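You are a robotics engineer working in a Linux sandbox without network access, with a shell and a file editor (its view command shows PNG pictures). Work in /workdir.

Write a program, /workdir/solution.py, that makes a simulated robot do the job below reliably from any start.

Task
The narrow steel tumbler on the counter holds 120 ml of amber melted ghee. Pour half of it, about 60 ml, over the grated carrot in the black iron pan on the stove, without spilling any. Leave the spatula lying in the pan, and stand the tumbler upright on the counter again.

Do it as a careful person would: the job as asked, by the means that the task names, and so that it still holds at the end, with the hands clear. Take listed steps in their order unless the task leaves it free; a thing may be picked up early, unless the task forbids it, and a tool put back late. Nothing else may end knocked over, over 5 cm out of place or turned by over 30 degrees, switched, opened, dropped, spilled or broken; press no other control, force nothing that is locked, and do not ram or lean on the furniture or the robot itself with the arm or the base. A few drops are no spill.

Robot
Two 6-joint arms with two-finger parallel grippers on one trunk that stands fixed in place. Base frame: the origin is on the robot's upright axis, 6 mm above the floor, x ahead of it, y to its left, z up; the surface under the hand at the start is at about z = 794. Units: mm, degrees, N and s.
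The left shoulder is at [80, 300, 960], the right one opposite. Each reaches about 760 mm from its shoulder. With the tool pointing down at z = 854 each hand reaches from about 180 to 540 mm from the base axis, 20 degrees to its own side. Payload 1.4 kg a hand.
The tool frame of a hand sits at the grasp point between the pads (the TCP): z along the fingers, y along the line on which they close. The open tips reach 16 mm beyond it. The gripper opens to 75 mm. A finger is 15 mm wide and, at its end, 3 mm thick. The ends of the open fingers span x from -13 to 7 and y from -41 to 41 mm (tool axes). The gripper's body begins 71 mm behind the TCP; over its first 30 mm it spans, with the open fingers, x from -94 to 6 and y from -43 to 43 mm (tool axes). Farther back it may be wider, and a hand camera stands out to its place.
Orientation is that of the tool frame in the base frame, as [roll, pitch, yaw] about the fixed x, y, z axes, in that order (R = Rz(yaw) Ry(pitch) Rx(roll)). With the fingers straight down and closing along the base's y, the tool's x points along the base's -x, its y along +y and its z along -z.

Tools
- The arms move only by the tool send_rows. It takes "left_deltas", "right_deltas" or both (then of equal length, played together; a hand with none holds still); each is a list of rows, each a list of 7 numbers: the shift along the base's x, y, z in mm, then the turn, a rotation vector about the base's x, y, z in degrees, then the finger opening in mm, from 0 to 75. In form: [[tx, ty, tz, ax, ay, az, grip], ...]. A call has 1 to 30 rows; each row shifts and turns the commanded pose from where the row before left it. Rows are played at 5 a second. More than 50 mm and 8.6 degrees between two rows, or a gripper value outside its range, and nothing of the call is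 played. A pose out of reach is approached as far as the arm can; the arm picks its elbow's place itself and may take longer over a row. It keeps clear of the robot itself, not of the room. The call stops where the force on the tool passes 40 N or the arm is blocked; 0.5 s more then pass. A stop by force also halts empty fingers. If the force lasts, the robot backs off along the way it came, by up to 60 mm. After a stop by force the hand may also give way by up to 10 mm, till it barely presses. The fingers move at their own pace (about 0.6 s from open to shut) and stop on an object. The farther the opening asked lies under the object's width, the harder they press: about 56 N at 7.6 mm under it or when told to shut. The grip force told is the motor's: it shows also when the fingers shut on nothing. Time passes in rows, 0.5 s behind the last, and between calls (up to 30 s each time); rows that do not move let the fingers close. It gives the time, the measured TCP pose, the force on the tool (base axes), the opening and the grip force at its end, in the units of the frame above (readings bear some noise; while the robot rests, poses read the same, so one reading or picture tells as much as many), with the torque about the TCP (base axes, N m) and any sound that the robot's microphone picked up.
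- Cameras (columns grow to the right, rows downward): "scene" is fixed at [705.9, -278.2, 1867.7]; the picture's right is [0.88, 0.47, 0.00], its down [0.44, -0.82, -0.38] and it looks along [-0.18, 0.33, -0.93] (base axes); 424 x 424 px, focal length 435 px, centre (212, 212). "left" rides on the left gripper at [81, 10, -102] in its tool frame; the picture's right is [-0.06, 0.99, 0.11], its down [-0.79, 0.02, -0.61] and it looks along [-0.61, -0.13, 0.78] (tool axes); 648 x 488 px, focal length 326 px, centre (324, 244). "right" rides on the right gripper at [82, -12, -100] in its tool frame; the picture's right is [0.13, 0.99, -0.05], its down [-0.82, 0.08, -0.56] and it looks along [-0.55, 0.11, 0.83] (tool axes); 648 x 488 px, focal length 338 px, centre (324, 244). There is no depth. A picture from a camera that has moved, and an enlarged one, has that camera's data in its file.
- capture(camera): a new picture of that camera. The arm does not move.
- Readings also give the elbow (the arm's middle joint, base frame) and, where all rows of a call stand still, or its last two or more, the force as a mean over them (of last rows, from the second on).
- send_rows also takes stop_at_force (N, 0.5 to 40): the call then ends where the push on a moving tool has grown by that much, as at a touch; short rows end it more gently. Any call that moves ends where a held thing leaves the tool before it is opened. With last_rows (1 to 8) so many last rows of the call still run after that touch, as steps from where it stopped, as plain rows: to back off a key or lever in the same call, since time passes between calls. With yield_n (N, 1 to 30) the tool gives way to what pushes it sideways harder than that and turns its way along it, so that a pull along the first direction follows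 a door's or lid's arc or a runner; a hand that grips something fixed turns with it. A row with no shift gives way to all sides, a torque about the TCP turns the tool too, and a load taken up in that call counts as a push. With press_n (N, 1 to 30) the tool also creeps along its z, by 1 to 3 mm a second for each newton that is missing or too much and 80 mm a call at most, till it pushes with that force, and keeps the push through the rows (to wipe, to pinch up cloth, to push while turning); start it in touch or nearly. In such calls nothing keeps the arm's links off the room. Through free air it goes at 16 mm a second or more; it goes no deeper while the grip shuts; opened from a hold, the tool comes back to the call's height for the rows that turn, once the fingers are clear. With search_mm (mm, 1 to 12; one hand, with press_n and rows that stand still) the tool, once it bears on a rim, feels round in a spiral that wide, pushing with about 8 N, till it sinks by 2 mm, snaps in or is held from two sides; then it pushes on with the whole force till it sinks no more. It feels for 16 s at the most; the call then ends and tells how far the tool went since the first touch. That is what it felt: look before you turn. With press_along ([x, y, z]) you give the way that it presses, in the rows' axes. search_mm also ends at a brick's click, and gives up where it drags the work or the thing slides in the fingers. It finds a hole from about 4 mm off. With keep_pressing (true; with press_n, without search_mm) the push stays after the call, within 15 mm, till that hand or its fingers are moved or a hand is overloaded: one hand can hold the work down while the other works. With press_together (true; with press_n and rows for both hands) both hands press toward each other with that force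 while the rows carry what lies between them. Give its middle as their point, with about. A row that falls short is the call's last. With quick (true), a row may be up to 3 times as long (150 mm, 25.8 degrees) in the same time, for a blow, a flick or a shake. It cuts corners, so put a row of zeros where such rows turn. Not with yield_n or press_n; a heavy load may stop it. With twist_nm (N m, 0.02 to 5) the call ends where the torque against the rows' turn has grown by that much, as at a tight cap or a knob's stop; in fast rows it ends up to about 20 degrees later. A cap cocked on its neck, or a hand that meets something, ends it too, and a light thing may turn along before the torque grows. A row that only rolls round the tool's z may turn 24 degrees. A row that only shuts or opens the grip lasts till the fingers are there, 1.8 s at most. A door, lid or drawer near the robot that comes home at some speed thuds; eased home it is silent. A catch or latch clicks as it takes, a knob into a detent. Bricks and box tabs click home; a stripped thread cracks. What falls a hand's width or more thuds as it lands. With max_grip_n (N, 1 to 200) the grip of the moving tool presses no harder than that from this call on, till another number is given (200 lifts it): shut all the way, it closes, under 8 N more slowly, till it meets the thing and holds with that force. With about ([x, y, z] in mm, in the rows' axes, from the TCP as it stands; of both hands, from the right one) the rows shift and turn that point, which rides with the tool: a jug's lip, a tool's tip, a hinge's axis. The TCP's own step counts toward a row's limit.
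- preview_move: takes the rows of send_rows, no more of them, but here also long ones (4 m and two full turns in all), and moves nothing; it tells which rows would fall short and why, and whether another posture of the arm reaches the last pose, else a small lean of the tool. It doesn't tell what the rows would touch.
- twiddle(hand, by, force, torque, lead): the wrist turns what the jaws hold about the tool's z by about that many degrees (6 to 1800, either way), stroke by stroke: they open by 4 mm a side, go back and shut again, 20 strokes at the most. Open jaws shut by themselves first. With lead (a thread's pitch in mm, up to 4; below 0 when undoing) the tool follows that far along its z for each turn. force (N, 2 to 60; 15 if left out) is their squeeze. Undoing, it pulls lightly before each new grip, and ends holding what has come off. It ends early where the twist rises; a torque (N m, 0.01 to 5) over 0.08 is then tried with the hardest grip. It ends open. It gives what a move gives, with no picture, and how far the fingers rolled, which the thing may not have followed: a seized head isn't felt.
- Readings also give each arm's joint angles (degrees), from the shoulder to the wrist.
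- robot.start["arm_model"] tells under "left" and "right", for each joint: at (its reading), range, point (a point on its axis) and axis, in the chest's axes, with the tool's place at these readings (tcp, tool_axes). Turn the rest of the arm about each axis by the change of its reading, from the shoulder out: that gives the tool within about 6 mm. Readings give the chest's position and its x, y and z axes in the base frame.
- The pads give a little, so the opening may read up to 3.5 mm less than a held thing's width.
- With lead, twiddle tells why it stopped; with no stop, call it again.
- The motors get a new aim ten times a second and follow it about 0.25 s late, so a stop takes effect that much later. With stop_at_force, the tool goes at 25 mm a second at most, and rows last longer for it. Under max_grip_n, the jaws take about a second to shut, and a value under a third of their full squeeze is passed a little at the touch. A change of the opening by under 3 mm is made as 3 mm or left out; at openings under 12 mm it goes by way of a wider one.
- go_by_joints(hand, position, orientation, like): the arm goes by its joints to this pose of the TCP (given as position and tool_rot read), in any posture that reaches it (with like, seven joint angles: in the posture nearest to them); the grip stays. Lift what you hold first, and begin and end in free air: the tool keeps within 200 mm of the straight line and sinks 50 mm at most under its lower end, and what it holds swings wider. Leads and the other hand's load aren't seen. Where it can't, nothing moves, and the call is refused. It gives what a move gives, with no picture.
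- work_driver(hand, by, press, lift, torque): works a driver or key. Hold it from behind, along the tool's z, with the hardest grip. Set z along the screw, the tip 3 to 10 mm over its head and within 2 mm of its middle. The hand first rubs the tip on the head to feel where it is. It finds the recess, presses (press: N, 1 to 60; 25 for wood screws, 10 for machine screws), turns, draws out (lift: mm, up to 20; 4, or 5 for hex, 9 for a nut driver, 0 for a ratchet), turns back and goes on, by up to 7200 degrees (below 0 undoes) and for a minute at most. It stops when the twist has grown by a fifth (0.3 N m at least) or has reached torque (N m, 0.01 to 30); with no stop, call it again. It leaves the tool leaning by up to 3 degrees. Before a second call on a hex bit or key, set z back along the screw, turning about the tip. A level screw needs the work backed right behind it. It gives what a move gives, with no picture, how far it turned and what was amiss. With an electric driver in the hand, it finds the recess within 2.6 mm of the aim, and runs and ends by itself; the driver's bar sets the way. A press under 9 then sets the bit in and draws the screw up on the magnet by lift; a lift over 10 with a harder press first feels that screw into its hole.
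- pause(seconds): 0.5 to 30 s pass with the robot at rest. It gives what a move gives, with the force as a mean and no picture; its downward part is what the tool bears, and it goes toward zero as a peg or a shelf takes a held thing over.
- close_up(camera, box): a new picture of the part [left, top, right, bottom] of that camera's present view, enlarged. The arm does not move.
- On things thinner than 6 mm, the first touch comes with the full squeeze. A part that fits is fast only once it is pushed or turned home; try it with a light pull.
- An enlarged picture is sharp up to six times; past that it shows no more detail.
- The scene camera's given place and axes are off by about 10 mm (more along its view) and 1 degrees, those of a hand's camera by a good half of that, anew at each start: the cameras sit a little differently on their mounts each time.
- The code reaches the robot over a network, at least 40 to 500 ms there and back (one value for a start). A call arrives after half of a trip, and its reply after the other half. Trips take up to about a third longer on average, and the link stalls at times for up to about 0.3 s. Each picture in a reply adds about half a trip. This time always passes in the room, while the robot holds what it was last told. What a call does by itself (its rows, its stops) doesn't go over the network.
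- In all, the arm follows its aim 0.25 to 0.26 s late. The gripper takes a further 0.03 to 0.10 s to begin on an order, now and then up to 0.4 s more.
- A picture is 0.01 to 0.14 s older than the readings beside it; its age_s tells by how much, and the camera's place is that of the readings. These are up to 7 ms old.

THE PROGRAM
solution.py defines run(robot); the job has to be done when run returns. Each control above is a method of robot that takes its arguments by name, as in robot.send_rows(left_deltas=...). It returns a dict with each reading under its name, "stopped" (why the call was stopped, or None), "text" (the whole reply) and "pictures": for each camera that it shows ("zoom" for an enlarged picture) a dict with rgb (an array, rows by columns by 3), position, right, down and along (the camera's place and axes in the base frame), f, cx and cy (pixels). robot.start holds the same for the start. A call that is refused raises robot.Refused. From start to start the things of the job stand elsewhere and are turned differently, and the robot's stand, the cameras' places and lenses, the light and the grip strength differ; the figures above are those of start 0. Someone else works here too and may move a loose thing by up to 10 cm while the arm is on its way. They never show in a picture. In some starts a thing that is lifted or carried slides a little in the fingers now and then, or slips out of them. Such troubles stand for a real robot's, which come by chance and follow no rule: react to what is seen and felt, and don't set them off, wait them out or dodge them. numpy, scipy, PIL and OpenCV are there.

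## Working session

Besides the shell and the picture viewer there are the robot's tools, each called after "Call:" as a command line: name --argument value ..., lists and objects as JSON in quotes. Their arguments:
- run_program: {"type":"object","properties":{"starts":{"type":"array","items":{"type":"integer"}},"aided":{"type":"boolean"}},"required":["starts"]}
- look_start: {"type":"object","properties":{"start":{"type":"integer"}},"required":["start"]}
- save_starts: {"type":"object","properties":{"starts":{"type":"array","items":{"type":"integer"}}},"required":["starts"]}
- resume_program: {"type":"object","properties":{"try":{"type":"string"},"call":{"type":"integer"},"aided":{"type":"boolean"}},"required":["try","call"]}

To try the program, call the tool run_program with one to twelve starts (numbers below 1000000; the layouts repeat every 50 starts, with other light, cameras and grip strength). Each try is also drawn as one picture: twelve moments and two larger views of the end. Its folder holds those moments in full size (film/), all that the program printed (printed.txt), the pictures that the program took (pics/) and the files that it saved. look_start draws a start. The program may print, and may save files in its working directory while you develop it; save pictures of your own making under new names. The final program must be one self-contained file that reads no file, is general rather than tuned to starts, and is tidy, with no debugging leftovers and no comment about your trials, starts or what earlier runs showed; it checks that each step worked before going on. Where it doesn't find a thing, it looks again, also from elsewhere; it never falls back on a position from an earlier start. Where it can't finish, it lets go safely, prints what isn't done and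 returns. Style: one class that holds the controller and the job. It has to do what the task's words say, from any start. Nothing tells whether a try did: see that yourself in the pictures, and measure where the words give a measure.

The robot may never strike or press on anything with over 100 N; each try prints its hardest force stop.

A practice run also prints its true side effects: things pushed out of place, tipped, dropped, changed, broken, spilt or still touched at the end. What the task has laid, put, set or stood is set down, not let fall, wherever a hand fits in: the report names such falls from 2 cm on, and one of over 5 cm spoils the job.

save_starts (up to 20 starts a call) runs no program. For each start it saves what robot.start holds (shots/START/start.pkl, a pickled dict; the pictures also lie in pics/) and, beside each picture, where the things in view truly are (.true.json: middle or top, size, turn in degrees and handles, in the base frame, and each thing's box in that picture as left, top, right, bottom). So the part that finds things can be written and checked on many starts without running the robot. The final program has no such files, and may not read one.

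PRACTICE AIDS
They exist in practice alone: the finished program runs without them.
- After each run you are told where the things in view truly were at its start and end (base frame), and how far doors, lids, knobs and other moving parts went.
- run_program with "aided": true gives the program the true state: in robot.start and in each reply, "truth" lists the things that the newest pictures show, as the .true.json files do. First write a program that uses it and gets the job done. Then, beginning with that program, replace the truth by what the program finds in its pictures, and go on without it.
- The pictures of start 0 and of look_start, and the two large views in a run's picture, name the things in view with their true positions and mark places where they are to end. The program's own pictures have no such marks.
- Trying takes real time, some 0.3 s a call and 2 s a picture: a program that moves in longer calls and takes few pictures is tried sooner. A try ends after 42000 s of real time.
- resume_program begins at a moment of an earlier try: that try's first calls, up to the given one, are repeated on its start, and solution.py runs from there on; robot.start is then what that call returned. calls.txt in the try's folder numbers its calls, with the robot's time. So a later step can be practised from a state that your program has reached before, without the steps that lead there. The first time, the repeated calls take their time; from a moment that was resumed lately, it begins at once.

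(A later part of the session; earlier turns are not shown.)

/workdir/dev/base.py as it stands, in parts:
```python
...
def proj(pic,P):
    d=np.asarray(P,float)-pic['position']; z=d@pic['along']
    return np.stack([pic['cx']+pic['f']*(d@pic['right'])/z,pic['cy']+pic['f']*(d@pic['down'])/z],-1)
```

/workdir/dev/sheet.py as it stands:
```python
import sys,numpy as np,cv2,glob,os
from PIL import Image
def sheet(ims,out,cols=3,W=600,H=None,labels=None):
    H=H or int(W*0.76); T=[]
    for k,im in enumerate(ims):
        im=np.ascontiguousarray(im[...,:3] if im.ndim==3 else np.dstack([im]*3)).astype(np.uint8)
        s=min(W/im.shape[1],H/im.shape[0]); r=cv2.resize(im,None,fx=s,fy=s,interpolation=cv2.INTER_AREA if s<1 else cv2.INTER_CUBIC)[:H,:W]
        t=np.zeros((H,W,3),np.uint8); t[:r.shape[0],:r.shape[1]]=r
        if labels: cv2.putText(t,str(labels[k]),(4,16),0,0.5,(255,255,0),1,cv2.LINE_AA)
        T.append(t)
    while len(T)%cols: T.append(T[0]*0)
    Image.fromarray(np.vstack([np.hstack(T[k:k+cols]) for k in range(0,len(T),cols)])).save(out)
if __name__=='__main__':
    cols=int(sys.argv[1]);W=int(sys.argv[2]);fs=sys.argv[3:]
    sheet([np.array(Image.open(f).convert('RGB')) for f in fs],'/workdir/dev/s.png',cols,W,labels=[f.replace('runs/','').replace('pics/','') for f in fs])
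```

Call:
run_program --starts '[10,13,14,24,34,5,32,33,36,4,9,20]' --aided true

```text
start 10: the program ran to its end; ended at 12 s after 10 calls; force stops 0; side effects: none; picture: runs/006_start10/film.png
truly, at the start (base frame, mm): steel tumbler middle [342.0, 1.0, 859.0], turned -86.0 degrees; kadai pan middle [728.0, 74.0, 1006.0], turned -91.0 degrees; teaspoon middle [307.0, -391.0, 817.0], turned 28.0 degrees; steel milk pot middle [554.0, -272.0, 861.0], turned -114.0 degrees; steel sugar bowl middle [364.0, -464.0, 828.0], turned -91.0 degrees; ghee canister lid middle [534.0, -477.0, 880.0], turned -91.0 degrees; ghee canister middle [534.0, -477.0, 847.0], turned -91.0 degrees; left burner knob middle [541.0, 491.0, 865.0], turned to 0.0 degrees (shut 0.0, open 180.0); right burner knob middle [532.0, 65.0, 865.0], turned to 0.0 degrees (shut 0.0, open 180.0); steel cashew bowl middle [337.0, -568.0, 828.0], turned -91.0 degrees; cardamom canister lid middle [502.0, -577.0, 860.0], turned -91.0 degrees; cardamom canister middle [502.0, -577.0, 837.0], turned -91.0 degrees; gas stove middle [718.0, 283.0, 858.0], turned -91.0 degrees; sugar canister middle [725.0, -348.0, 870.0], turned -126.0 degrees; sugar canister lid middle [725.0, -348.0, 925.0], turned -126.0 degrees; steel spatula middle [570.0, 6.0, 1030.0], turned 10.0 degrees
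truly, at the end (base frame, mm): steel tumbler middle [342.0, 1.0, 859.0], turned -86.0 degrees; kadai pan middle [728.0, 74.0, 1006.0], turned -91.0 degrees; right burner knob middle [532.0, 65.0, 865.0], turned to 0.0 degrees (shut 0.0, open 180.0); steel sugar bowl middle [364.0, -464.0, 828.0], turned -91.0 degrees; teaspoon middle [307.0, -391.0, 817.0], turned 28.0 degrees; steel cashew bowl middle [337.0, -568.0, 828.0], turned -91.0 degrees; ghee canister lid middle [534.0, -477.0, 880.0], turned -91.0 degrees; cardamom canister lid middle [502.0, -577.0, 860.0], turned -91.0 degrees; steel spatula middle [570.0, 6.0, 1030.0], turned 10.0 degrees; ghee canister middle [534.0, -477.0, 847.0], turned -91.0 degrees; steel raisin bowl middle [315.0, -663.0, 828.0], turned -91.0 degrees; cardamom canister middle [502.0, -577.0, 837.0], turned -91.0 degrees; steel milk pot middle [554.0, -272.0, 861.0], turned -114.0 degrees; steel serving bowl middle [464.0, -726.0, 843.0], turned -91.0 degrees; pan support middle [728.0, 61.0, 918.0], turned -91.0 degrees; gas stove middle [718.0, 283.0, 858.0], turned -91.0 degrees
truly, parts that move: left burner knob turns from 0 (shut) to 180 (open) degrees: 0 at the start, 0 to 0 on the way, 0 at the end; right burner knob turns from 0 (shut) to 180 (open) degrees: 0 at the start, 0 to 0 on the way, 0 at the end; dial turns from 0 (shut) to 355 (open) degrees: 0 at the start, 0 to 0 on the way, 0 at the end
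move left t 2.8 cmd [ 315.52  447.52 1033.98] err [ 1.68  0.28 -0.78] [-0.02  0.22 -0.45] q [-29.8, -11.6, 0.0, 105.1, 56.7, 90.0, -0.3] F [1.8, 1.5, 1.2] gap 75.1 0.0 []
   serr [-0.11  2.18 -0.62  0.2  -0.09  0.33]
move right t 5.5 cmd [ 315.52 -447.52 1033.98] err [-0.92 -0.78 -0.68] [0.07 0.3  0.25] q [-30.2, -11.8, 0.0, 105.2, 56.9, 89.9, -0.4] F [1.9, 0.4, 0.9] gap 75.1 0.0 []
   serr [-0.25  0.47 -0.45  0.3   0.17 -0.47]
move left t 11.2 cmd [343.8   40.96 950.  ] err [-0.1  -3.86  4.4 ] [ 0.03 -1.14 -0.39] q [21.5, 8.9, 0.0, 120.7, 31.9, 48.3, 115.2] F [-1.7, 0.0, 2.4] gap 75.1 0.1 []
   serr [-0.73  0.69  4.61 -1.21  0.53 -0.25]
move left t 12.2 cmd [342.33  56.   905.  ] err [ 1.17 -1.7   2.  ] [ 0.29 -0.5  -0.06] q [18.9, 12.4, 0.0, 128.8, 20.9, 48.3, 115.2] F [-0.7, -0.6, 2.6] gap 75.1 0.1 []
   serr [-0.35  1.22  2.77 -0.51  0.51 -0.2 ]

start 13: the program ran to its end; ended at 14 s after 10 calls; force stops 0; side effects: none; picture: runs/006_start13/film.png
truly, at the start (base frame, mm): steel tumbler middle [362.0, -50.0, 848.0], turned 135.0 degrees; kadai pan middle [748.0, 29.0, 995.0], turned -92.0 degrees; steel milk pot middle [524.0, -333.0, 851.0], turned -92.0 degrees; teaspoon middle [310.0, -391.0, 806.0], turned -14.0 degrees; steel sugar bowl middle [401.0, -504.0, 817.0], turned -92.0 degrees; left burner knob middle [568.0, 449.0, 854.0], turned to 0.0 degrees (shut 0.0, open 180.0); ghee canister lid middle [571.0, -520.0, 869.0], turned -92.0 degrees; ghee canister middle [571.0, -520.0, 837.0], turned -92.0 degrees; right burner knob middle [552.0, 23.0, 854.0], turned to 0.0 degrees (shut 0.0, open 180.0); gas stove middle [742.0, 238.0, 847.0], turned -92.0 degrees; cardamom canister middle [537.0, -619.0, 827.0],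 turned -92.0 degrees; sugar canister lid middle [729.0, -427.0, 914.0], turned -127.0 degrees; sugar canister middle [729.0, -427.0, 859.0], turned -127.0 degrees; steel spatula middle [589.0, -37.0, 1019.0], turned 9.0 degrees; drip ring middle [763.0, 441.0, 892.0], turned -92.0 degrees; pan support middle [763.0, 441.0, 905.0], turned -92.0 degrees
truly, at the end (base frame, mm): steel tumbler middle [362.0, -50.0, 848.0], turned 135.0 degrees; kadai pan middle [748.0, 29.0, 995.0], turned -92.0 degrees; right burner knob middle [552.0, 23.0, 854.0], turned to 0.0 degrees (shut 0.0, open 180.0); teaspoon middle [310.0, -391.0, 806.0], turned -14.0 degrees; steel sugar bowl middle [401.0, -504.0, 817.0], turned -92.0 degrees; steel cashew bowl middle [372.0, -608.0, 817.0], turned -92.0 degrees; steel spatula middle [589.0, -37.0, 1019.0], turned 9.0 degrees; steel milk pot middle [524.0, -333.0, 851.0], turned -92.0 degrees; ghee canister lid middle [571.0, -520.0, 869.0], turned -92.0 degrees; cardamom canister lid middle [537.0, -619.0, 849.0], turned -92.0 degrees; ghee canister middle [571.0, -520.0, 837.0], turned -92.0 degrees; steel raisin bowl middle [349.0, -702.0, 817.0], turned -92.0 degrees; cardamom canister middle [537.0, -619.0, 827.0], turned -92.0 degrees; pan support middle [748.0, 16.0, 907.0], turned -92.0 degrees; steel serving bowl middle [496.0, -767.0, 832.0], turned -92.0 degrees; sugar canister lid middle [729.0, -427.0, 914.0], turned -127.0 degrees
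truly, parts that move: left burner knob turns from 0 (shut) to 180 (open) degrees: 0 at the start, 0 to 0 on the way, 0 at the end; right burner knob turns from 0 (shut) to 180 (open) degrees: 0 at the start, 0 to 0 on the way, 0 at the end; dial turns from 0 (shut) to 355 (open) degrees: 0 at the start, 0 to 0 on the way, 0 at the end
move left t 2.8 cmd [ 315.52  447.52 1033.98] err [ 1.08 -0.02  0.72] [-0.05  0.43 -0.2 ] q [-29.8, -11.4, 0.0, 104.5, 57.3, 90.1, -0.1] F [2.6, -0.6, 0.6] gap 75.0 0.0 []
   serr [-0.21  2.09  1.03  0.4   0.15  0.08]
move right t 5.7 cmd [ 315.52 -447.52 1033.98] err [ 0.48 -0.88 -0.88] [-0.    0.35  0.1 ] q [-30.0, -11.6, 0.0, 105.1, 56.8, 90.1, -0.2] F [3.6, 0.2, 3.4] gap 75.0 0.1 []
   serr [-0.02  1.73 -0.65  0.3  -0.09 -0.19]
move left t 12.0 cmd [367.67 -10.4  939.  ] err [-0.57 -0.7   5.3 ] [ 0.09 -0.73 -0.24] q [26.6, 21.0, 0.0, 107.3, 33.9, 48.2, 114.7] F [-2.8, 0.5, 0.8] gap 75.0 0.0 []
   serr [-0.2  -0.53  5.8  -0.47  0.38  0.22]
move left t 13.3 cmd [367.96   4.68 894.  ] err [-0.36  0.62  2.7 ] [ 0.27 -0.32 -0.3 ] q [24.5, 24.2, 0.0, 115.0, 23.6, 48.1, 114.5] F [0.5, -1.1, 2.2] gap 75.0 0.1 []
   serr [ 0.01 -0.13  3.47  0.19  0.26  0.55]

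start 14: the program ran to its end; ended at 13 s after 10 calls; force stops 0; side effects: none; picture: runs/006_start14/film.png
truly, at the start (base frame, mm): steel tumbler middle [382.0, 287.0, 843.0], turned 31.0 degrees; kadai pan middle [801.0, 267.0, 990.0], turned -93.0 degrees; steel raisin bowl middle [545.0, -352.0, 812.0], turned -93.0 degrees; steel cashew bowl middle [570.0, -259.0, 812.0], turned -93.0 degrees; steel sugar bowl middle [633.0, -157.0, 812.0], turned -79.0 degrees; steel serving bowl middle [692.0, -420.0, 827.0], turned -93.0 degrees; cardamom canister lid middle [735.0, -272.0, 844.0], turned -93.0 degrees; cardamom canister middle [735.0, -272.0, 822.0], turned -93.0 degrees; teaspoon middle [610.0, -39.0, 801.0], turned -28.0 degrees; ghee canister lid middle [770.0, -174.0, 864.0], turned -93.0 degrees; serving spoon middle [618.0, -577.0, 805.0], turned -4.0 degrees; ghee canister middle [770.0, -174.0, 832.0], turned -93.0 degrees; top kitchen drawers kitchen drawer middle [537.0, 461.0, 664.0], slid to 0.0 (shut 0.0, open 475.0)
truly, at the end (base frame, mm): steel tumbler middle [382.0, 287.0, 843.0], turned 31.0 degrees; kadai pan middle [801.0, 267.0, 990.0], turned -93.0 degrees; right burner knob middle [605.0, 264.0, 849.0], turned to 0.0 degrees (shut 0.0, open 180.0); steel raisin bowl middle [545.0, -352.0, 812.0], turned -93.0 degrees; steel spatula middle [641.0, 204.0, 1014.0], turned 8.0 degrees; steel cashew bowl middle [570.0, -259.0, 812.0], turned -93.0 degrees; steel serving bowl middle [692.0, -420.0, 827.0], turned -93.0 degrees; serving spoon middle [618.0, -577.0, 805.0], turned -4.0 degrees
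truly, parts that move: top kitchen drawers kitchen drawer slides from 0 (shut) to 475 (open) mm: 0 at the start, 0 to 0 on the way, 0 at the end; right burner knob turns from 0 (shut) to 180 (open) degrees: 0 at the start, 0 to 0 on the way, 0 at the end
move left t 3.8 cmd [ 214.84  551.15 1033.98] err [ 0.56  0.65 -0.38] [-0.21  0.23 -0.5 ] q [-58.4, -11.6, 0.0, 104.9, 57.0, 89.8, -0.5] F [2.4, 3.4, 3.7] gap 75.0 0.2 []
   serr [-0.    1.72 -0.15  0.3  -0.17  0.47]
move right t 6.5 cmd [ 315.52 -447.52 1033.98] err [ 0.08  0.62 -0.28] [0.09 0.87 0.5 ] q [-29.7, -11.4, 0.0, 104.6, 57.6, 90.3, -0.3] F [5.4, -0.9, 3.6] gap 75.0 0.1 []
   serr [ 0.28  2.08  0.33  0.8  -0.19 -0.37]
move left t 11.8 cmd [351.48 312.86 934.  ] err [-0.18  2.34  2.8 ] [ 0.54 -0.46  0.18] q [-31.9, -11.6, 0.0, 145.1, 28.9, 48.0, 114.5] F [0.3, -0.6, 2.4] gap 75.0 0.0 []
   serr [ 0.44 -0.39  2.78 -0.39  0.13  0.42]
move left t 13.0 cmd [338.17 320.23 889.  ] err [-0.37  0.17  1.  ] [ 0.22 -0.17 -0.05] q [-34.7, -6.7, 0.0, 154.4, 14.7, 47.9, 114.9] F [1.5, 2.3, 1.3] gap 75.0 0.2 []
   serr [ 0.08 -0.5   1.   -0.14  0.05  0.19]

start 24: the program ran to its end; ended at 13 s after 10 calls; force stops 0; side effects: none; picture: runs/006_start24/film.png
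truly, at the start (base frame, mm): steel tumbler middle [400.0, 50.0, 841.0], turned 123.0 degrees; kadai pan middle [802.0, 171.0, 988.0], turned -95.0 degrees; teaspoon middle [545.0, -242.0, 799.0], turned 18.0 degrees; steel sugar bowl middle [584.0, -315.0, 810.0], turned -95.0 degrees; steel cashew bowl middle [550.0, -417.0, 810.0], turned -95.0 degrees; right burner knob middle [605.0, 173.0, 847.0], turned to 0.0 degrees (shut 0.0, open 180.0); steel raisin bowl middle [522.0, -510.0, 810.0], turned -95.0 degrees; steel spatula middle [640.0, 112.0, 1012.0], turned 6.0 degrees; cardamom canister lid middle [714.0, -435.0, 842.0], turned -95.0 degrees; cardamom canister middle [714.0, -435.0, 819.0], turned -95.0 degrees; ghee canister lid middle [752.0, -338.0, 862.0], turned -95.0 degrees; ghee canister middle [752.0, -338.0, 829.0], turned -95.0 degrees; left burner knob middle [640.0, 598.0, 847.0], turned to 0.0 degrees (shut 0.0, open 180.0); steel milk pot middle [749.0, -128.0, 843.0], turned -74.0 degrees; steel serving bowl middle [667.0, -582.0, 825.0], turned -95.0 degrees; gas stove middle [804.0, 379.0, 840.0], turned -95.0 degrees
truly, at the end (base frame, mm): steel tumbler middle [400.0, 50.0, 841.0], turned 123.0 degrees; kadai pan middle [802.0, 171.0, 988.0], turned -95.0 degrees; right burner knob middle [605.0, 173.0, 847.0], turned to 0.0 degrees (shut 0.0, open 180.0); steel spatula middle [640.0, 112.0, 1012.0], turned 6.0 degrees; steel raisin bowl middle [522.0, -510.0, 810.0], turned -95.0 degrees; steel cashew bowl middle [550.0, -417.0, 810.0], turned -95.0 degrees; steel sugar bowl middle [584.0, -315.0, 810.0], turned -95.0 degrees; teaspoon middle [545.0, -242.0, 799.0], turned 18.0 degrees; steel milk pot middle [749.0, -128.0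, 843.0], turned -74.0 degrees; steel serving bowl middle [667.0, -582.0, 825.0], turned -95.0 degrees
truly, parts that move: right burner knob turns from 0 (shut) to 180 (open) degrees: 0 at the start, 0 to 0 on the way, 0 at the end; left burner knob turns from 0 (shut) to 180 (open) degrees: 0 at the start, 0 to 0 on the way, 0 at the end
move left t 2.8 cmd [ 315.52  447.52 1033.98] err [ 2.58 -3.72 -0.98] [-0.32  0.39 -0.65] q [-29.1, -11.5, 0.0, 104.9, 57.1, 90.1, 0.3] F [4.0, 1.4, 4.1] gap 74.9 0.1 []
   serr [-0.86  1.86 -0.59  0.5   0.03 -0.22]
move right t 5.7 cmd [ 315.52 -447.52 1033.98] err [-1.12 -1.08  0.92] [-0.    0.35  0.1 ] q [-30.2, -11.8, 0.0, 104.8, 57.3, 90.0, -0.4] F [3.0, -0.5, 2.3] gap 74.9 0.1 []
   serr [-0.24  0.44  1.15  0.3   0.02 -0.39]
move left t 11.7 cmd [395.09  89.7  932.  ] err [0.31 0.   4.2 ] [ 0.37 -0.6  -0.22] q [11.3, 13.2, 0.0, 119.7, 29.4, 48.2, 114.6] F [-0.3, -0.4, 2.6] gap 74.9 0.1 []
   serr [-0.09  0.05  4.96 -0.27  0.42  0.36]
move left t 12.9 cmd [391.2  104.29 887.  ] err [0.2  0.21 3.7 ] [ 0.34 -0.88 -0.09] q [9.1, 16.9, 0.0, 127.7, 17.4, 48.2, 114.7] F [-1.9, -2.2, 2.8] gap 74.9 0.1 []
   serr [-0.07 -0.85  4.19 -0.67  0.44  0.21]

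start 34: the program ran to its end; ended at 6 s after 6 calls; force stops 0; side effects: none; picture: runs/006_start34/film.png
truly, at the start (base frame, mm): steel tumbler middle [355.0, 2.0, 851.0], turned 85.0 degrees; kadai pan middle [740.0, 121.0, 998.0], turned -87.0 degrees; teaspoon middle [467.0, -280.0, 809.0], turned -59.0 degrees; steel sugar bowl middle [566.0, -402.0, 820.0], turned -140.0 degrees; steel milk pot middle [598.0, -240.0, 853.0], turned -61.0 degrees; left burner knob middle [522.0, 522.0, 857.0], turned to 0.0 degrees (shut 0.0, open 180.0); right burner knob middle [546.0, 97.0, 857.0], turned to 0.0 degrees (shut 0.0, open 180.0); steel cashew bowl middle [491.0, -544.0, 820.0], turned -87.0 degrees; ghee canister lid middle [681.0, -438.0, 872.0], turned -87.0 degrees; gas stove middle [715.0, 328.0, 850.0], turned -87.0 degrees; ghee canister middle [681.0, -438.0, 840.0], turned -87.0 degrees; cardamom canister lid middle [656.0, -540.0, 852.0], turned -87.0 degrees; steel raisin bowl middle [477.0, -640.0, 820.0], turned -87.0 degrees; cardamom canister middle [656.0, -540.0, 830.0], turned -87.0 degrees; steel spatula middle [588.0, 41.0, 1022.0], turned 14.0 degrees; drip ring middle [717.0, 533.0, 895.0], turned -87.0 degrees
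truly, at the end (base frame, mm): steel tumbler middle [355.0, 2.0, 851.0], turned 85.0 degrees; kadai pan middle [740.0, 121.0, 998.0], turned -87.0 degrees; left burner knob middle [522.0, 522.0, 857.0], turned to 0.0 degrees (shut 0.0, open 180.0); steel cashew bowl middle [491.0, -544.0, 820.0], turned -87.0 degrees; teaspoon middle [467.0, -280.0, 809.0], turned -59.0 degrees; steel raisin bowl middle [477.0, -640.0, 820.0], turned -87.0 degrees; steel sugar bowl middle [566.0, -402.0, 820.0], turned -140.0 degrees; cardamom canister lid middle [656.0, -540.0, 852.0], turned -87.0 degrees; ghee canister lid middle [681.0, -438.0, 872.0], turned -87.0 degrees; steel milk pot middle [598.0, -240.0, 853.0], turned -61.0 degrees; cardamom canister middle [656.0, -540.0, 830.0], turned -87.0 degrees; ghee canister middle [681.0, -438.0, 840.0], turned -87.0 degrees; burner head middle [717.0, 533.0, 909.0], turned -87.0 degrees; pan support middle [717.0, 533.0, 908.0], turned -87.0 degrees; drip ring middle [717.0, 533.0, 895.0], turned -87.0 degrees; steel serving bowl middle [630.0, -692.0, 835.0], turned -87.0 degrees
truly, parts that move: left burner knob turns from 0 (shut) to 180 (open) degrees: 0 at the start, 0 to 0 on the way, 0 at the end; right burner knob turns from 0 (shut) to 180 (open) degrees: 0 at the start, 0 to 0 on the way, 0 at the end
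move left t 2.8 cmd [ 315.52  447.52 1033.98] err [ 1.68 -1.02 -1.78] [-0.07  0.65 -0.05] q [-29.4, -11.4, 0.0, 105.0, 56.9, 90.4, 0.3] F [0.8, -0.4, -1.8] gap 75.0 0.0 []
   serr [-0.55  2.7  -1.32  0.6   0.47 -0.31]
move right t 5.5 cmd [ 315.52 -447.52 1033.98] err [-0.12  0.52 -0.28] [-0.05  0.26 -0.1 ] q [-29.8, -11.9, 0.0, 105.2, 56.9, 90.3, 0.2] F [2.4, 0.6, 1.3] gap 75.0 0.0 []
   serr [ 0.22  0.22 -0.12  0.2  -0.31  0.19]

start 5: the program ran to its end; ended at 19 s after 10 calls; force stops 0; side effects: none; picture: runs/006_start5/film.png
truly, at the start (base frame, mm): steel tumbler middle [308.0, -486.0, 851.0], turned -72.0 degrees; kadai pan middle [762.0, -454.0, 998.0], turned -95.0 degrees; dish cloth middle [457.0, 302.0, 802.0], its own corners [[317.0, 475.0, 803.0], [286.0, 173.0, 803.0], [588.0, 137.0, 802.0], [619.0, 437.0, 804.0]], 100% lying open; teaspoon middle [305.0, -814.0, 809.0], turned -46.0 degrees; steel milk pot middle [545.0, -776.0, 853.0], turned -51.0 degrees; steel sugar bowl middle [365.0, -964.0, 820.0], turned -95.0 degrees; left burner knob middle [606.0, -25.0, 857.0], turned to 0.0 degrees (shut 0.0, open 180.0); right burner knob middle [566.0, -449.0, 857.0], turned to 0.0 degrees (shut 0.0, open 180.0)
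truly, at the end (base frame, mm): steel tumbler middle [308.0, -486.0, 851.0], turned -72.0 degrees; kadai pan middle [762.0, -454.0, 998.0], turned -95.0 degrees; dish cloth middle [457.0, 302.0, 802.0], its own corners [[317.0, 475.0, 803.0], [286.0, 173.0, 803.0], [588.0, 137.0, 802.0], [619.0, 437.0, 804.0]], 100% lying open; right burner knob middle [566.0, -449.0, 857.0], turned to 0.0 degrees (shut 0.0, open 180.0); steel spatula middle [600.0, -511.0, 1022.0], turned 6.0 degrees; left burner knob middle [606.0, -25.0, 857.0], turned to 0.0 degrees (shut 0.0, open 180.0); teaspoon middle [305.0, -814.0, 809.0], turned -46.0 degrees; steel milk pot middle [545.0, -776.0, 853.0], turned -51.0 degrees
truly, parts that move: left burner knob turns from 0 (shut) to 180 (open) degrees: 0 at the start, 0 to 0 on the way, 0 at the end; right burner knob turns from 0 (shut) to 180 (open) degrees: 0 at the start, 0 to 0 on the way, 0 at the end; top kitchen drawers kitchen drawer slides from 0 (shut) to 475 (open) mm: 0 at the start, 0 to 0 on the way, 0 at the end
move right t 4.1 cmd [ 198.56 -560.49 1033.98] err [ 0.64  0.19 -0.78] [0.26 0.14 0.39] q [-61.9, -11.7, 0.0, 105.1, 56.9, 89.8, -0.3] F [1.7, -0.5, 0.1] gap 75.0 0.1 []
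   serr [ 0.08  1.01 -0.55  0.3   0.15 -0.27]
move right t 16.2 cmd [ 296.51 -447.69  941.  ] err [2.89 0.59 2.8 ] [ 0.76 -0.45 -0.16] q [-1.6, -15.8, 0.0, 145.8, 32.4, 131.5, -114.6] F [-1.4, -1.8, 2.8] gap 75.0 0.1 []
   serr [-0.11  2.63  4.34 -0.17  0.72  0.38]
move right t 18.0 cmd [ 289.2  -434.31  896.  ] err [2.2  0.91 1.9 ] [ 0.52 -0.27 -0.17] q [1.8, -11.9, 0.0, 155.7, 19.0, 131.7, -114.5] F [3.4, 1.1, 0.9] gap 75.0 0.1 []
   serr [0.07 2.22 2.93 0.06 0.42 0.51]

start 32: the program ran to its end; ended at 12 s after 10 calls; force stops 0; side effects: none; picture: runs/006_start32/film.png
truly, at the start (base frame, mm): steel tumbler middle [306.0, -47.0, 854.0], turned 126.0 degrees; kadai pan middle [806.0, 245.0, 1001.0], turned -93.0 degrees; steel sugar bowl middle [390.0, -235.0, 823.0], turned -59.0 degrees; steel cashew bowl middle [391.0, -381.0, 823.0], turned -93.0 degrees; cardamom canister lid middle [556.0, -396.0, 855.0], turned -93.0 degrees; steel raisin bowl middle [366.0, -474.0, 823.0], turned -93.0 degrees; teaspoon middle [371.0, -139.0, 812.0], turned 34.0 degrees; cardamom canister middle [556.0, -396.0, 833.0], turned -93.0 degrees; right burner knob middle [610.0, 244.0, 860.0], turned to 0.0 degrees (shut 0.0, open 180.0); steel milk pot middle [563.0, -156.0, 856.0], turned -68.0 degrees; ghee canister lid middle [635.0, -294.0, 875.0], turned -96.0 degrees; ghee canister middle [635.0, -294.0, 843.0], turned -96.0 degrees; steel serving bowl middle [512.0, -543.0, 838.0], turned -93.0 degrees; steel spatula middle [646.0, 183.0, 1025.0], turned 7.0 degrees; pestle middle [732.0, -454.0, 899.0], turned -48.0 degrees; dial middle [791.0, -325.0, 853.0], turned to 0.0 degrees (shut 0.0, open 355.0)
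truly, at the end (base frame, mm): steel tumbler middle [306.0, -47.0, 854.0], turned 126.0 degrees; kadai pan middle [806.0, 245.0, 1001.0], turned -93.0 degrees; teaspoon middle [371.0, -139.0, 812.0], turned 34.0 degrees; steel raisin bowl middle [366.0, -474.0, 823.0], turned -93.0 degrees; steel cashew bowl middle [391.0, -381.0, 823.0], turned -93.0 degrees; steel sugar bowl middle [390.0, -235.0, 823.0], turned -59.0 degrees; steel serving bowl middle [512.0, -543.0, 838.0], turned -93.0 degrees; cardamom canister lid middle [556.0, -396.0, 855.0], turned -93.0 degrees; steel milk pot middle [563.0, -156.0, 856.0], turned -68.0 degrees; cardamom canister middle [556.0, -396.0, 833.0], turned -93.0 degrees; serving spoon middle [437.0, -699.0, 816.0], turned -4.0 degrees; ghee canister lid middle [635.0, -294.0, 875.0], turned -96.0 degrees; right burner knob middle [610.0, 244.0, 860.0], turned to 0.0 degrees (shut 0.0, open 180.0); ghee canister middle [635.0, -294.0, 843.0], turned -96.0 degrees; steel spatula middle [646.0, 183.0, 1025.0], turned 7.0 degrees; pestle middle [732.0, -454.0, 899.0], turned -48.0 degrees
truly, parts that move: right burner knob turns from 0 (shut) to 180 (open) degrees: 0 at the start, 0 to 0 on the way, 0 at the end; dial turns from 0 (shut) to 355 (open) degrees: 0 at the start, 0 to 0 on the way, 0 at the end; left burner knob turns from 0 (shut) to 180 (open) degrees: 0 at the start, 0 to 0 on the way, 0 at the end
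move left t 2.9 cmd [ 315.52  447.52 1033.98] err [-0.22 -0.92 -1.98] [-0.22  0.56 -0.05] q [-29.8, -11.7, 0.0, 105.3, 57.0, 90.2, 0.1] F [4.7, 2.7, 3.1] gap 74.9 0.1 []
   serr [-0.21  1.09 -1.52  0.6   0.15 -0.09]
move right t 5.6 cmd [ 315.52 -447.52 1033.98] err [0.98 1.52 0.02] [0.05 0.09 0.4 ] q [-29.6, -11.9, 0.0, 105.2, 56.8, 89.9, 0.0] F [3.8, -1.1, 1.9] gap 74.9 0.0 []
   serr [ 0.34  0.39  0.1   0.1   0.03 -0.05]
move left t 11.3 cmd [313.97  -7.8  945.  ] err [-2.47 -1.4   2.  ] [ 0.16 -0.69 -0.07] q [30.2, 12.4, 0.0, 118.1, 31.5, 48.3, 115.3] F [0.4, 0.0, 2.7] gap 74.9 0.1 []
   serr [-0.55 -2.06  2.76 -0.79  0.61 -0.42]
move left t 12.4 cmd [314.95   7.27 900.  ] err [ 0.35 -0.77  1.9 ] [ 0.19 -0.68 -0.  ] q [27.9, 15.9, 0.0, 125.5, 20.5, 48.3, 115.2] F [0.1, -1.1, 1.3] gap 74.9 0.0 []
   serr [-0.23 -0.11  2.66 -0.57  0.53 -0.09]

start 33: the program ran to its end; ended at 15 s after 10 calls; force stops 0; side effects: none; picture: runs/006_start33/film.png
truly, at the start (base frame, mm): steel tumbler middle [290.0, -45.0, 856.0], turned 165.0 degrees; kadai pan middle [762.0, 190.0, 1003.0], turned -84.0 degrees; teaspoon middle [418.0, -290.0, 814.0], turned -14.0 degrees; steel sugar bowl middle [460.0, -391.0, 825.0], turned -84.0 degrees; steel milk pot middle [553.0, -216.0, 859.0], turned -49.0 degrees; steel cashew bowl middle [446.0, -499.0, 825.0], turned -84.0 degrees; ghee canister lid middle [620.0, -359.0, 877.0], turned -31.0 degrees; ghee canister middle [620.0, -359.0, 845.0], turned -31.0 degrees; cardamom canister lid middle [611.0, -486.0, 857.0], turned -84.0 degrees; left burner knob middle [523.0, 579.0, 862.0], turned to 0.0 degrees (shut 0.0, open 180.0); steel spatula middle [615.0, 102.0, 1027.0], turned 17.0 degrees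; gas stove middle [726.0, 396.0, 855.0], turned -84.0 degrees; pan support middle [764.0, 177.0, 915.0], turned -84.0 degrees; steel serving bowl middle [592.0, -639.0, 840.0], turned -84.0 degrees; sugar canister middle [806.0, -260.0, 867.0], turned -143.0 degrees; sugar canister lid middle [806.0, -260.0, 922.0], turned -143.0 degrees
truly, at the end (base frame, mm): steel tumbler middle [290.0, -45.0, 856.0], turned 165.0 degrees; kadai pan middle [762.0, 190.0, 1003.0], turned -84.0 degrees; steel cashew bowl middle [446.0, -499.0, 825.0], turned -84.0 degrees; steel sugar bowl middle [460.0, -391.0, 825.0], turned -84.0 degrees; steel raisin bowl middle [437.0, -595.0, 825.0], turned -84.0 degrees; teaspoon middle [418.0, -290.0, 814.0], turned -14.0 degrees; right burner knob middle [569.0, 156.0, 862.0], turned to 0.0 degrees (shut 0.0, open 180.0); steel milk pot middle [553.0, -216.0, 859.0], turned -49.0 degrees; cardamom canister lid middle [611.0, -486.0, 857.0], turned -84.0 degrees; ghee canister lid middle [620.0, -359.0, 877.0], turned -31.0 degrees; cardamom canister middle [611.0, -486.0, 835.0], turned -84.0 degrees; steel spatula middle [615.0, 102.0, 1027.0], turned 17.0 degrees; ghee canister middle [620.0, -359.0, 845.0], turned -31.0 degrees; steel serving bowl middle [592.0, -639.0, 840.0], turned -84.0 degrees
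truly, parts that move: left burner knob turns from 0 (shut) to 180 (open) degrees: 0 at the start, 0 to 0 on the way, 0 at the end; dial turns from 0 (shut) to 355 (open) degrees: 0 at the start, 0 to 0 on the way, 0 at the end; right burner knob turns from 0 (shut) to 180 (open) degrees: 0 at the start, 0 to 0 on the way, 0 at the end
move left t 3.0 cmd [ 315.52  447.52 1033.98] err [-0.12 -1.82  0.52] [ 0.05  0.26 -0.5 ] q [-29.7, -12.0, 0.0, 105.1, 57.2, 90.0, -0.2] F [3.7, 0.7, 4.3] gap 75.0 0.1 []
   serr [-0.38 -0.43  0.68  0.2   0.09  0.19]
move right t 6.0 cmd [ 315.52 -447.52 1033.98] err [-0.72  1.72 -0.48] [-0.    0.35  0.4 ] q [-29.7, -12.1, 0.0, 105.3, 57.0, 90.2, -0.1] F [2.3, 0.7, 2.5] gap 75.0 0.1 []
   serr [ 0.31 -0.61 -0.25  0.3  -0.1  -0.17]
move left t 13.2 cmd [298.63  -5.94 947.  ] err [ 1.67 -2.46  4.6 ] [ 0.17 -0.62 -0.08] q [31.1, 10.3, 0.0, 119.4, 32.3, 48.3, 115.2] F [-0.3, -0.2, 1.8] gap 75.0 0.1 []
   serr [-0.34  2.23  5.37 -0.54  0.52 -0.14]
move left t 14.8 cmd [299.79   9.12 902.  ] err [ 1.11 -3.12  3.5 ] [ 0.18 -0.68 -0.22] q [29.0, 13.6, 0.0, 127.6, 20.7, 48.3, 115.2] F [-0.6, 0.3, 3.5] gap 75.0 0.1 []
   serr [-0.52  2.23  4.26 -0.64  0.55 -0.19]

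start 36: the program ran to its end; ended at 20 s after 11 calls; force stops 0; side effects: tumbler is still touched; picture: runs/006_start36/film.png
truly, at the start (base frame, mm): steel tumbler middle [374.0, 2.0, 842.0], turned -22.0 degrees; kadai pan middle [764.0, -41.0, 988.0], turned -94.0 degrees; teaspoon middle [491.0, -344.0, 799.0], turned -49.0 degrees; left burner knob middle [600.0, 385.0, 847.0], turned to 0.0 degrees (shut 0.0, open 180.0); steel sugar bowl middle [590.0, -499.0, 810.0], turned -58.0 degrees; right burner knob middle [568.0, -40.0, 847.0], turned to 0.0 degrees (shut 0.0, open 180.0); steel spatula middle [603.0, -101.0, 1012.0], turned 7.0 degrees; steel cashew bowl middle [520.0, -596.0, 810.0], turned -94.0 degrees; steel milk pot middle [750.0, -337.0, 844.0], turned -47.0 degrees; ghee canister lid middle [721.0, -515.0, 862.0], turned -94.0 degrees; ghee canister middle [721.0, -515.0, 830.0], turned -94.0 degrees; gas stove middle [766.0, 168.0, 840.0], turned -94.0 degrees; drip ring middle [795.0, 370.0, 885.0], turned -94.0 degrees; pan support middle [795.0, 370.0, 899.0], turned -94.0 degrees; burner head middle [795.0, 370.0, 899.0], turned -94.0 degrees; steel raisin bowl middle [493.0, -689.0, 810.0], turned -94.0 degrees
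truly, at the end (base frame, mm): steel tumbler middle [373.0, 8.0, 844.0], turned -22.0 degrees; kadai pan middle [764.0, -41.0, 988.0], turned -94.0 degrees; right burner knob middle [568.0, -40.0, 847.0], turned to 0.0 degrees (shut 0.0, open 180.0); steel spatula middle [603.0, -101.0, 1012.0], turned 7.0 degrees; left burner knob middle [600.0, 385.0, 847.0], turned to 0.0 degrees (shut 0.0, open 180.0); dish cloth middle [444.0, 708.0, 793.0], its own corners [[301.0, 878.0, 793.0], [276.0, 576.0, 794.0], [578.0, 546.0, 793.0], [603.0, 847.0, 795.0]], 100% lying open; teaspoon middle [491.0, -344.0, 799.0], turned -49.0 degrees; pan support middle [763.0, -54.0, 900.0], turned -94.0 degrees; burner head middle [763.0, -54.0, 899.0], turned -94.0 degrees; drip ring middle [763.0, -54.0, 885.0], turned -94.0 degrees
truly, parts that move: left burner knob turns from 0 (shut) to 180 (open) degrees: 0 at the start, 0 to 0 on the way, 0 at the end; right burner knob turns from 0 (shut) to 180 (open) degrees: 0 at the start, 0 to 0 on the way, 0 at the end
move left t 2.8 cmd [ 315.52  447.52 1033.98] err [ 0.68 -0.42 -0.18] [-0.23  0.22  0.05] q [-29.9, -11.7, 0.0, 105.0, 57.0, 90.0, 0.2] F [-0.4, -0.8, -1.1] gap 75.0 0.0 []
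   serr [-0.11  1.25  0.05  0.3   0.01 -0.18]
move right t 5.7 cmd [ 315.52 -447.52 1033.98] err [ 1.58  1.72 -0.08] [0.25 0.43 0.5 ] q [-29.6, -11.5, 0.0, 104.7, 57.2, 90.0, -0.1] F [4.6, -1.5, 2.8] gap 75.0 0.1 []
   serr [ 0.43  1.97  0.31  0.5   0.03 -0.06]
move right t 18.7 cmd [334.08   4.5  932.  ] err [-2.28  3.3   5.  ] [0.86 0.14 0.42] q [68.6, 16.1, 0.0, 115.9, 29.9, 131.8, -114.8] F [-2.2, 0.8, 3.6] gap 75.0 0.0 []
   serr [ 0.39  0.06  5.49 -0.65  0.44  0.14]
move right t 20.0 cmd [319.02   3.44 887.  ] err [ 6.18 10.96 24.6 ] [ 5.28 -3.56 -1.01] q [70.4, 18.5, 0.0, 122.7, 15.9, 134.1, -114.1] F [-2.0, -2.0, 6.5] gap 75.0 0.0 []
   serr [ 0.17  6.09 15.32 -5.65 -1.89  0.77]

start 4: the program ran to its end; ended at 7 s after 6 calls; force stops 0; side effects: none; picture: runs/006_start4/film.png
truly, at the start (base frame, mm): steel tumbler middle [368.0, -170.0, 849.0], turned 81.0 degrees; kadai pan middle [732.0, 77.0, 995.0], turned -88.0 degrees; teaspoon middle [301.0, -381.0, 806.0], turned -12.0 degrees; steel milk pot middle [484.0, -278.0, 851.0], turned -110.0 degrees; steel sugar bowl middle [395.0, -479.0, 818.0], turned -90.0 degrees; left burner knob middle [522.0, 483.0, 854.0], turned to 0.0 degrees (shut 0.0, open 180.0); right burner knob middle [537.0, 57.0, 854.0], turned to 0.0 degrees (shut 0.0, open 180.0); ghee canister lid middle [521.0, -478.0, 869.0], turned -127.0 degrees; ghee canister middle [521.0, -478.0, 837.0], turned -127.0 degrees; steel cashew bowl middle [363.0, -587.0, 818.0], turned -88.0 degrees; gas stove middle [711.0, 285.0, 847.0], turned -88.0 degrees; cardamom canister lid middle [528.0, -586.0, 849.0], turned -88.0 degrees; cardamom canister middle [528.0, -586.0, 827.0], turned -88.0 degrees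; drip ring middle [718.0, 489.0, 893.0], turned -88.0 degrees; pan support middle [718.0, 489.0, 906.0], turned -88.0 degrees; burner head middle [718.0, 489.0, 906.0], turned -88.0 degrees
truly, at the end (base frame, mm): steel tumbler middle [368.0, -170.0, 849.0], turned 81.0 degrees; kadai pan middle [732.0, 77.0, 995.0], turned -88.0 degrees; steel sugar bowl middle [395.0, -479.0, 818.0], turned -90.0 degrees; teaspoon middle [301.0, -381.0, 806.0], turned -12.0 degrees; steel cashew bowl middle [363.0, -587.0, 818.0], turned -88.0 degrees; ghee canister lid middle [521.0, -478.0, 869.0], turned -127.0 degrees; left burner knob middle [522.0, 483.0, 854.0], turned to 0.0 degrees (shut 0.0, open 180.0); ghee canister middle [521.0, -478.0, 837.0], turned -127.0 degrees; steel milk pot middle [484.0, -278.0, 851.0], turned -110.0 degrees; cardamom canister lid middle [528.0, -586.0, 849.0], turned -88.0 degrees; steel raisin bowl middle [346.0, -682.0, 818.0], turned -88.0 degrees; cardamom canister middle [528.0, -586.0, 827.0], turned -88.0 degrees; steel serving bowl middle [498.0, -737.0, 832.0], turned -88.0 degrees; dish cloth middle [332.0, 787.0, 800.0], its own corners [[171.0, 940.0, 800.0], [180.0, 638.0, 801.0], [484.0, 640.0, 800.0], [475.0, 942.0, 802.0]], 100% lying open; burner head middle [718.0, 489.0, 906.0], turned -88.0 degrees; pan support middle [718.0, 489.0, 906.0], turned -88.0 degrees
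truly, parts that move: left burner knob turns from 0 (shut) to 180 (open) degrees: 0 at the start, 0 to 0 on the way, 0 at the end; right burner knob turns from 0 (shut) to 180 (open) degrees: 0 at the start, 0 to 0 on the way, 0 at the end
move left t 2.8 cmd [ 315.52  447.52 1033.98] err [ 1.08 -1.72 -0.08] [-0.27  0.3  -0.75] q [-29.7, -11.7, 0.0, 105.0, 57.1, 89.7, -0.3] F [2.4, 0.0, 1.2] gap 74.9 0.0 []
   serr [-0.28  1.25  0.23  0.4  -0.31  0.37]
move right t 5.8 cmd [ 315.52 -447.52 1033.98] err [-1.32  1.62 -4.08] [ 0.53  1.08 -0.15] q [-29.8, -11.6, 0.0, 105.6, 57.2, 90.2, 0.2] F [2.2, -0.3, 0.3] gap 74.9 0.0 []
   serr [ 0.25  1.54 -3.17  1.2  -0.27  0.31]

start 9: the program ran to its end; ended at 6 s after 6 calls; force stops 0; side effects: none; picture: runs/006_start9/film.png
truly, at the start (base frame, mm): steel tumbler middle [288.0, -93.0, 852.0], turned 95.0 degrees; kadai pan middle [739.0, 62.0, 999.0], turned -90.0 degrees; teaspoon middle [289.0, -382.0, 810.0], turned -1.0 degrees; steel milk pot middle [467.0, -273.0, 855.0], turned -121.0 degrees; steel sugar bowl middle [376.0, -483.0, 821.0], turned -90.0 degrees; left burner knob middle [544.0, 475.0, 858.0], turned to 0.0 degrees (shut 0.0, open 180.0); right burner knob middle [543.0, 49.0, 858.0], turned to 0.0 degrees (shut 0.0, open 180.0); steel cashew bowl middle [351.0, -588.0, 821.0], turned -90.0 degrees; ghee canister lid middle [546.0, -493.0, 873.0], turned -90.0 degrees; ghee canister middle [546.0, -493.0, 841.0], turned -90.0 degrees; gas stove middle [725.0, 270.0, 851.0], turned -90.0 degrees; cardamom canister lid middle [516.0, -593.0, 853.0], turned -90.0 degrees; cardamom canister middle [516.0, -593.0, 831.0], turned -90.0 degrees; drip ring middle [739.0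, 475.0, 896.0], turned -90.0 degrees; pan support middle [739.0, 475.0, 909.0], turned -90.0 degrees; burner head middle [739.0, 475.0, 910.0], turned -90.0 degrees
truly, at the end (base frame, mm): steel tumbler middle [288.0, -93.0, 852.0], turned 95.0 degrees; kadai pan middle [739.0, 62.0, 999.0], turned -90.0 degrees; steel sugar bowl middle [376.0, -483.0, 821.0], turned -90.0 degrees; teaspoon middle [289.0, -382.0, 810.0], turned -1.0 degrees; steel cashew bowl middle [351.0, -588.0, 821.0], turned -90.0 degrees; left burner knob middle [544.0, 475.0, 858.0], turned to 0.0 degrees (shut 0.0, open 180.0); ghee canister lid middle [546.0, -493.0, 873.0], turned -90.0 degrees; steel milk pot middle [467.0, -273.0, 855.0], turned -121.0 degrees; cardamom canister lid middle [516.0, -593.0, 853.0], turned -90.0 degrees; ghee canister middle [546.0, -493.0, 841.0], turned -90.0 degrees; steel raisin bowl middle [330.0, -683.0, 821.0], turned -90.0 degrees; cardamom canister middle [516.0, -593.0, 831.0], turned -90.0 degrees; steel serving bowl middle [480.0, -743.0, 836.0], turned -90.0 degrees; dish cloth middle [364.0, 786.0, 804.0], its own corners [[209.0, 945.0, 804.0], [207.0, 642.0, 805.0], [511.0, 634.0, 804.0], [513.0, 936.0, 806.0]], 100% lying open; burner head middle [739.0, 475.0, 910.0], turned -90.0 degrees; pan support middle [739.0, 475.0, 909.0], turned -90.0 degrees
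truly, parts that move: left burner knob turns from 0 (shut) to 180 (open) degrees: 0 at the start, 0 to 0 on the way, 0 at the end; right burner knob turns from 0 (shut) to 180 (open) degrees: 0 at the start, 0 to 0 on the way, 0 at the end
move left t 2.8 cmd [ 315.52  447.52 1033.98] err [ 1.18  0.28 -0.48] [ 0.13  0.3  -0.35] q [-29.9, -11.6, 0.0, 105.0, 56.8, 90.1, -0.3] F [1.9, 0.4, 1.0] gap 75.0 0.1 []
   serr [-0.19  1.74 -0.33  0.2   0.15  0.27]
move right t 5.5 cmd [ 315.52 -447.52 1033.98] err [-2.52  1.22 -5.68] [ 0.7   1.21 -0.  ] q [-30.1, -11.6, 0.0, 105.8, 57.2, 90.0, -0.1] F [-0.5, 1.3, -3.6] gap 75.0 0.1 []
   serr [-0.05  1.28 -4.63  1.4   0.02 -0.04]

start 20: the program ran to its end; ended at 7 s after 6 calls; force stops 0; side effects: none; picture: runs/006_start20/film.png
truly, at the start (base frame, mm): steel tumbler middle [415.0, -210.0, 842.0], turned 180.0 degrees; kadai pan middle [756.0, 110.0, 989.0], turned -86.0 degrees; teaspoon middle [412.0, -345.0, 800.0], turned -51.0 degrees; steel sugar bowl middle [542.0, -458.0, 811.0], turned -91.0 degrees; steel milk pot middle [628.0, -246.0, 845.0], turned -44.0 degrees; left burner knob middle [529.0, 507.0, 848.0], turned to 0.0 degrees (shut 0.0, open 180.0); right burner knob middle [562.0, 82.0, 848.0], turned to 0.0 degrees (shut 0.0, open 180.0); steel cashew bowl middle [490.0, -563.0, 811.0], turned -86.0 degrees; gas stove middle [726.0, 317.0, 841.0], turned -86.0 degrees; ghee canister lid middle [713.0, -453.0, 863.0], turned -126.0 degrees; ghee canister middle [713.0, -453.0, 831.0], turned -126.0 degrees; cardamom canister lid middle [655.0, -555.0, 843.0], turned -86.0 degrees; second kitchen drawers kitchen drawer middle [468.0, 268.0, 529.0], slid to 0.0 (shut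 0.0, open 475.0); cardamom canister middle [655.0, -555.0, 821.0], turned -86.0 degrees; steel spatula middle [605.0, 27.0, 1013.0], turned 15.0 degrees; drip ring middle [724.0, 522.0, 886.0], turned -86.0 degrees
truly, at the end (base frame, mm): steel tumbler middle [415.0, -210.0, 842.0], turned 180.0 degrees; kadai pan middle [756.0, 110.0, 989.0], turned -86.0 degrees; teaspoon middle [412.0, -345.0, 800.0], turned -51.0 degrees; left burner knob middle [529.0, 507.0, 848.0], turned to 0.0 degrees (shut 0.0, open 180.0); steel cashew bowl middle [490.0, -563.0, 811.0], turned -86.0 degrees; steel sugar bowl middle [542.0, -458.0, 811.0], turned -91.0 degrees; steel raisin bowl middle [477.0, -659.0, 811.0], turned -86.0 degrees; cardamom canister lid middle [655.0, -555.0, 843.0], turned -86.0 degrees; steel milk pot middle [628.0, -246.0, 845.0], turned -44.0 degrees; cardamom canister middle [655.0, -555.0, 821.0], turned -86.0 degrees; ghee canister lid middle [713.0, -453.0, 863.0], turned -126.0 degrees; burner head middle [724.0, 522.0, 900.0], turned -86.0 degrees; pan support middle [724.0, 522.0, 899.0], turned -86.0 degrees; ghee canister middle [713.0, -453.0, 831.0], turned -126.0 degrees; drip ring middle [724.0, 522.0, 886.0], turned -86.0 degrees
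truly, parts that move: left burner knob turns from 0 (shut) to 180 (open) degrees: 0 at the start, 0 to 0 on the way, 0 at the end; right burner knob turns from 0 (shut) to 180 (open) degrees: 0 at the start, 0 to 0 on the way, 0 at the end; second kitchen drawers kitchen drawer slides from 0 (shut) to 475 (open) mm: 0 at the start, 0 to 0 on the way, 0 at the end
move left t 2.8 cmd [ 315.52  447.52 1033.98] err [ 0.98  0.58 -1.18] [ 0.    0.35 -0.1 ] q [-29.9, -11.6, 0.0, 105.1, 56.7, 90.1, -0.1] F [1.0, -3.0, -0.6] gap 75.0 0.1 []
   serr [-0.1   2.01 -0.95  0.3   0.15  0.09]
move right t 5.7 cmd [ 315.52 -447.52 1033.98] err [-1.22 -2.18 -0.58] [0.1  0.52 0.5 ] q [-30.5, -11.6, 0.0, 104.9, 57.1, 89.6, -1.0] F [4.2, -0.6, 3.3] gap 75.0 0.1 []
   serr [-0.54  1.49 -0.19  0.5   0.36 -0.99]
```

```bash
cd /workdir/dev; cat > data.py <<'E'
import pickle,glob,json,numpy as np
def logs(run):
    out={}
    for f in sorted(glob.glob(f'/workdir/runs/{run}_start*/log.pkl')):
        out[int(f.split('start')[1].split('/')[0].split('_')[0])]=pickle.load(open(f,'rb'))
    return dict(sorted(out.items()))
def pics(L,tag): return [list(r['pictures'].values())[0] for t,r in L if t==tag and r.get('pictures')]
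def truth(i): return {x['name']:x for x in json.load(open(f'/workdir/shots/{i}/pics/000_scene.true.json'))['things']}
def start(i): return pickle.load(open(f'/workdir/shots/{i}/start.pkl','rb'))
E
python3 - <<'E'
from base import *
from data import *
from sheet import sheet
ims=[];lab=[]
for i,L in logs('006').items():
    t=truth(i)['steel tumbler'];C=np.r_[t['centre'][:2],t['foot_top_z'][1]-1]
    for tag in('hover','mid'):
        for p in pics(L,tag):
            im=p['rgb'].copy();a=np.radians(np.arange(0,360,6))
            for u,v in proj(p,C+37*np.c_[np.cos(a),np.sin(a),0*a]): cv2.circle(im,(int(u),int(v)),1,(255,0,0),-1)
            ims.append(im);lab.append(f'{i} {tag}')
sheet(ims,'s.png',4,480,labels=lab)
E
```

```text
(no output)
```

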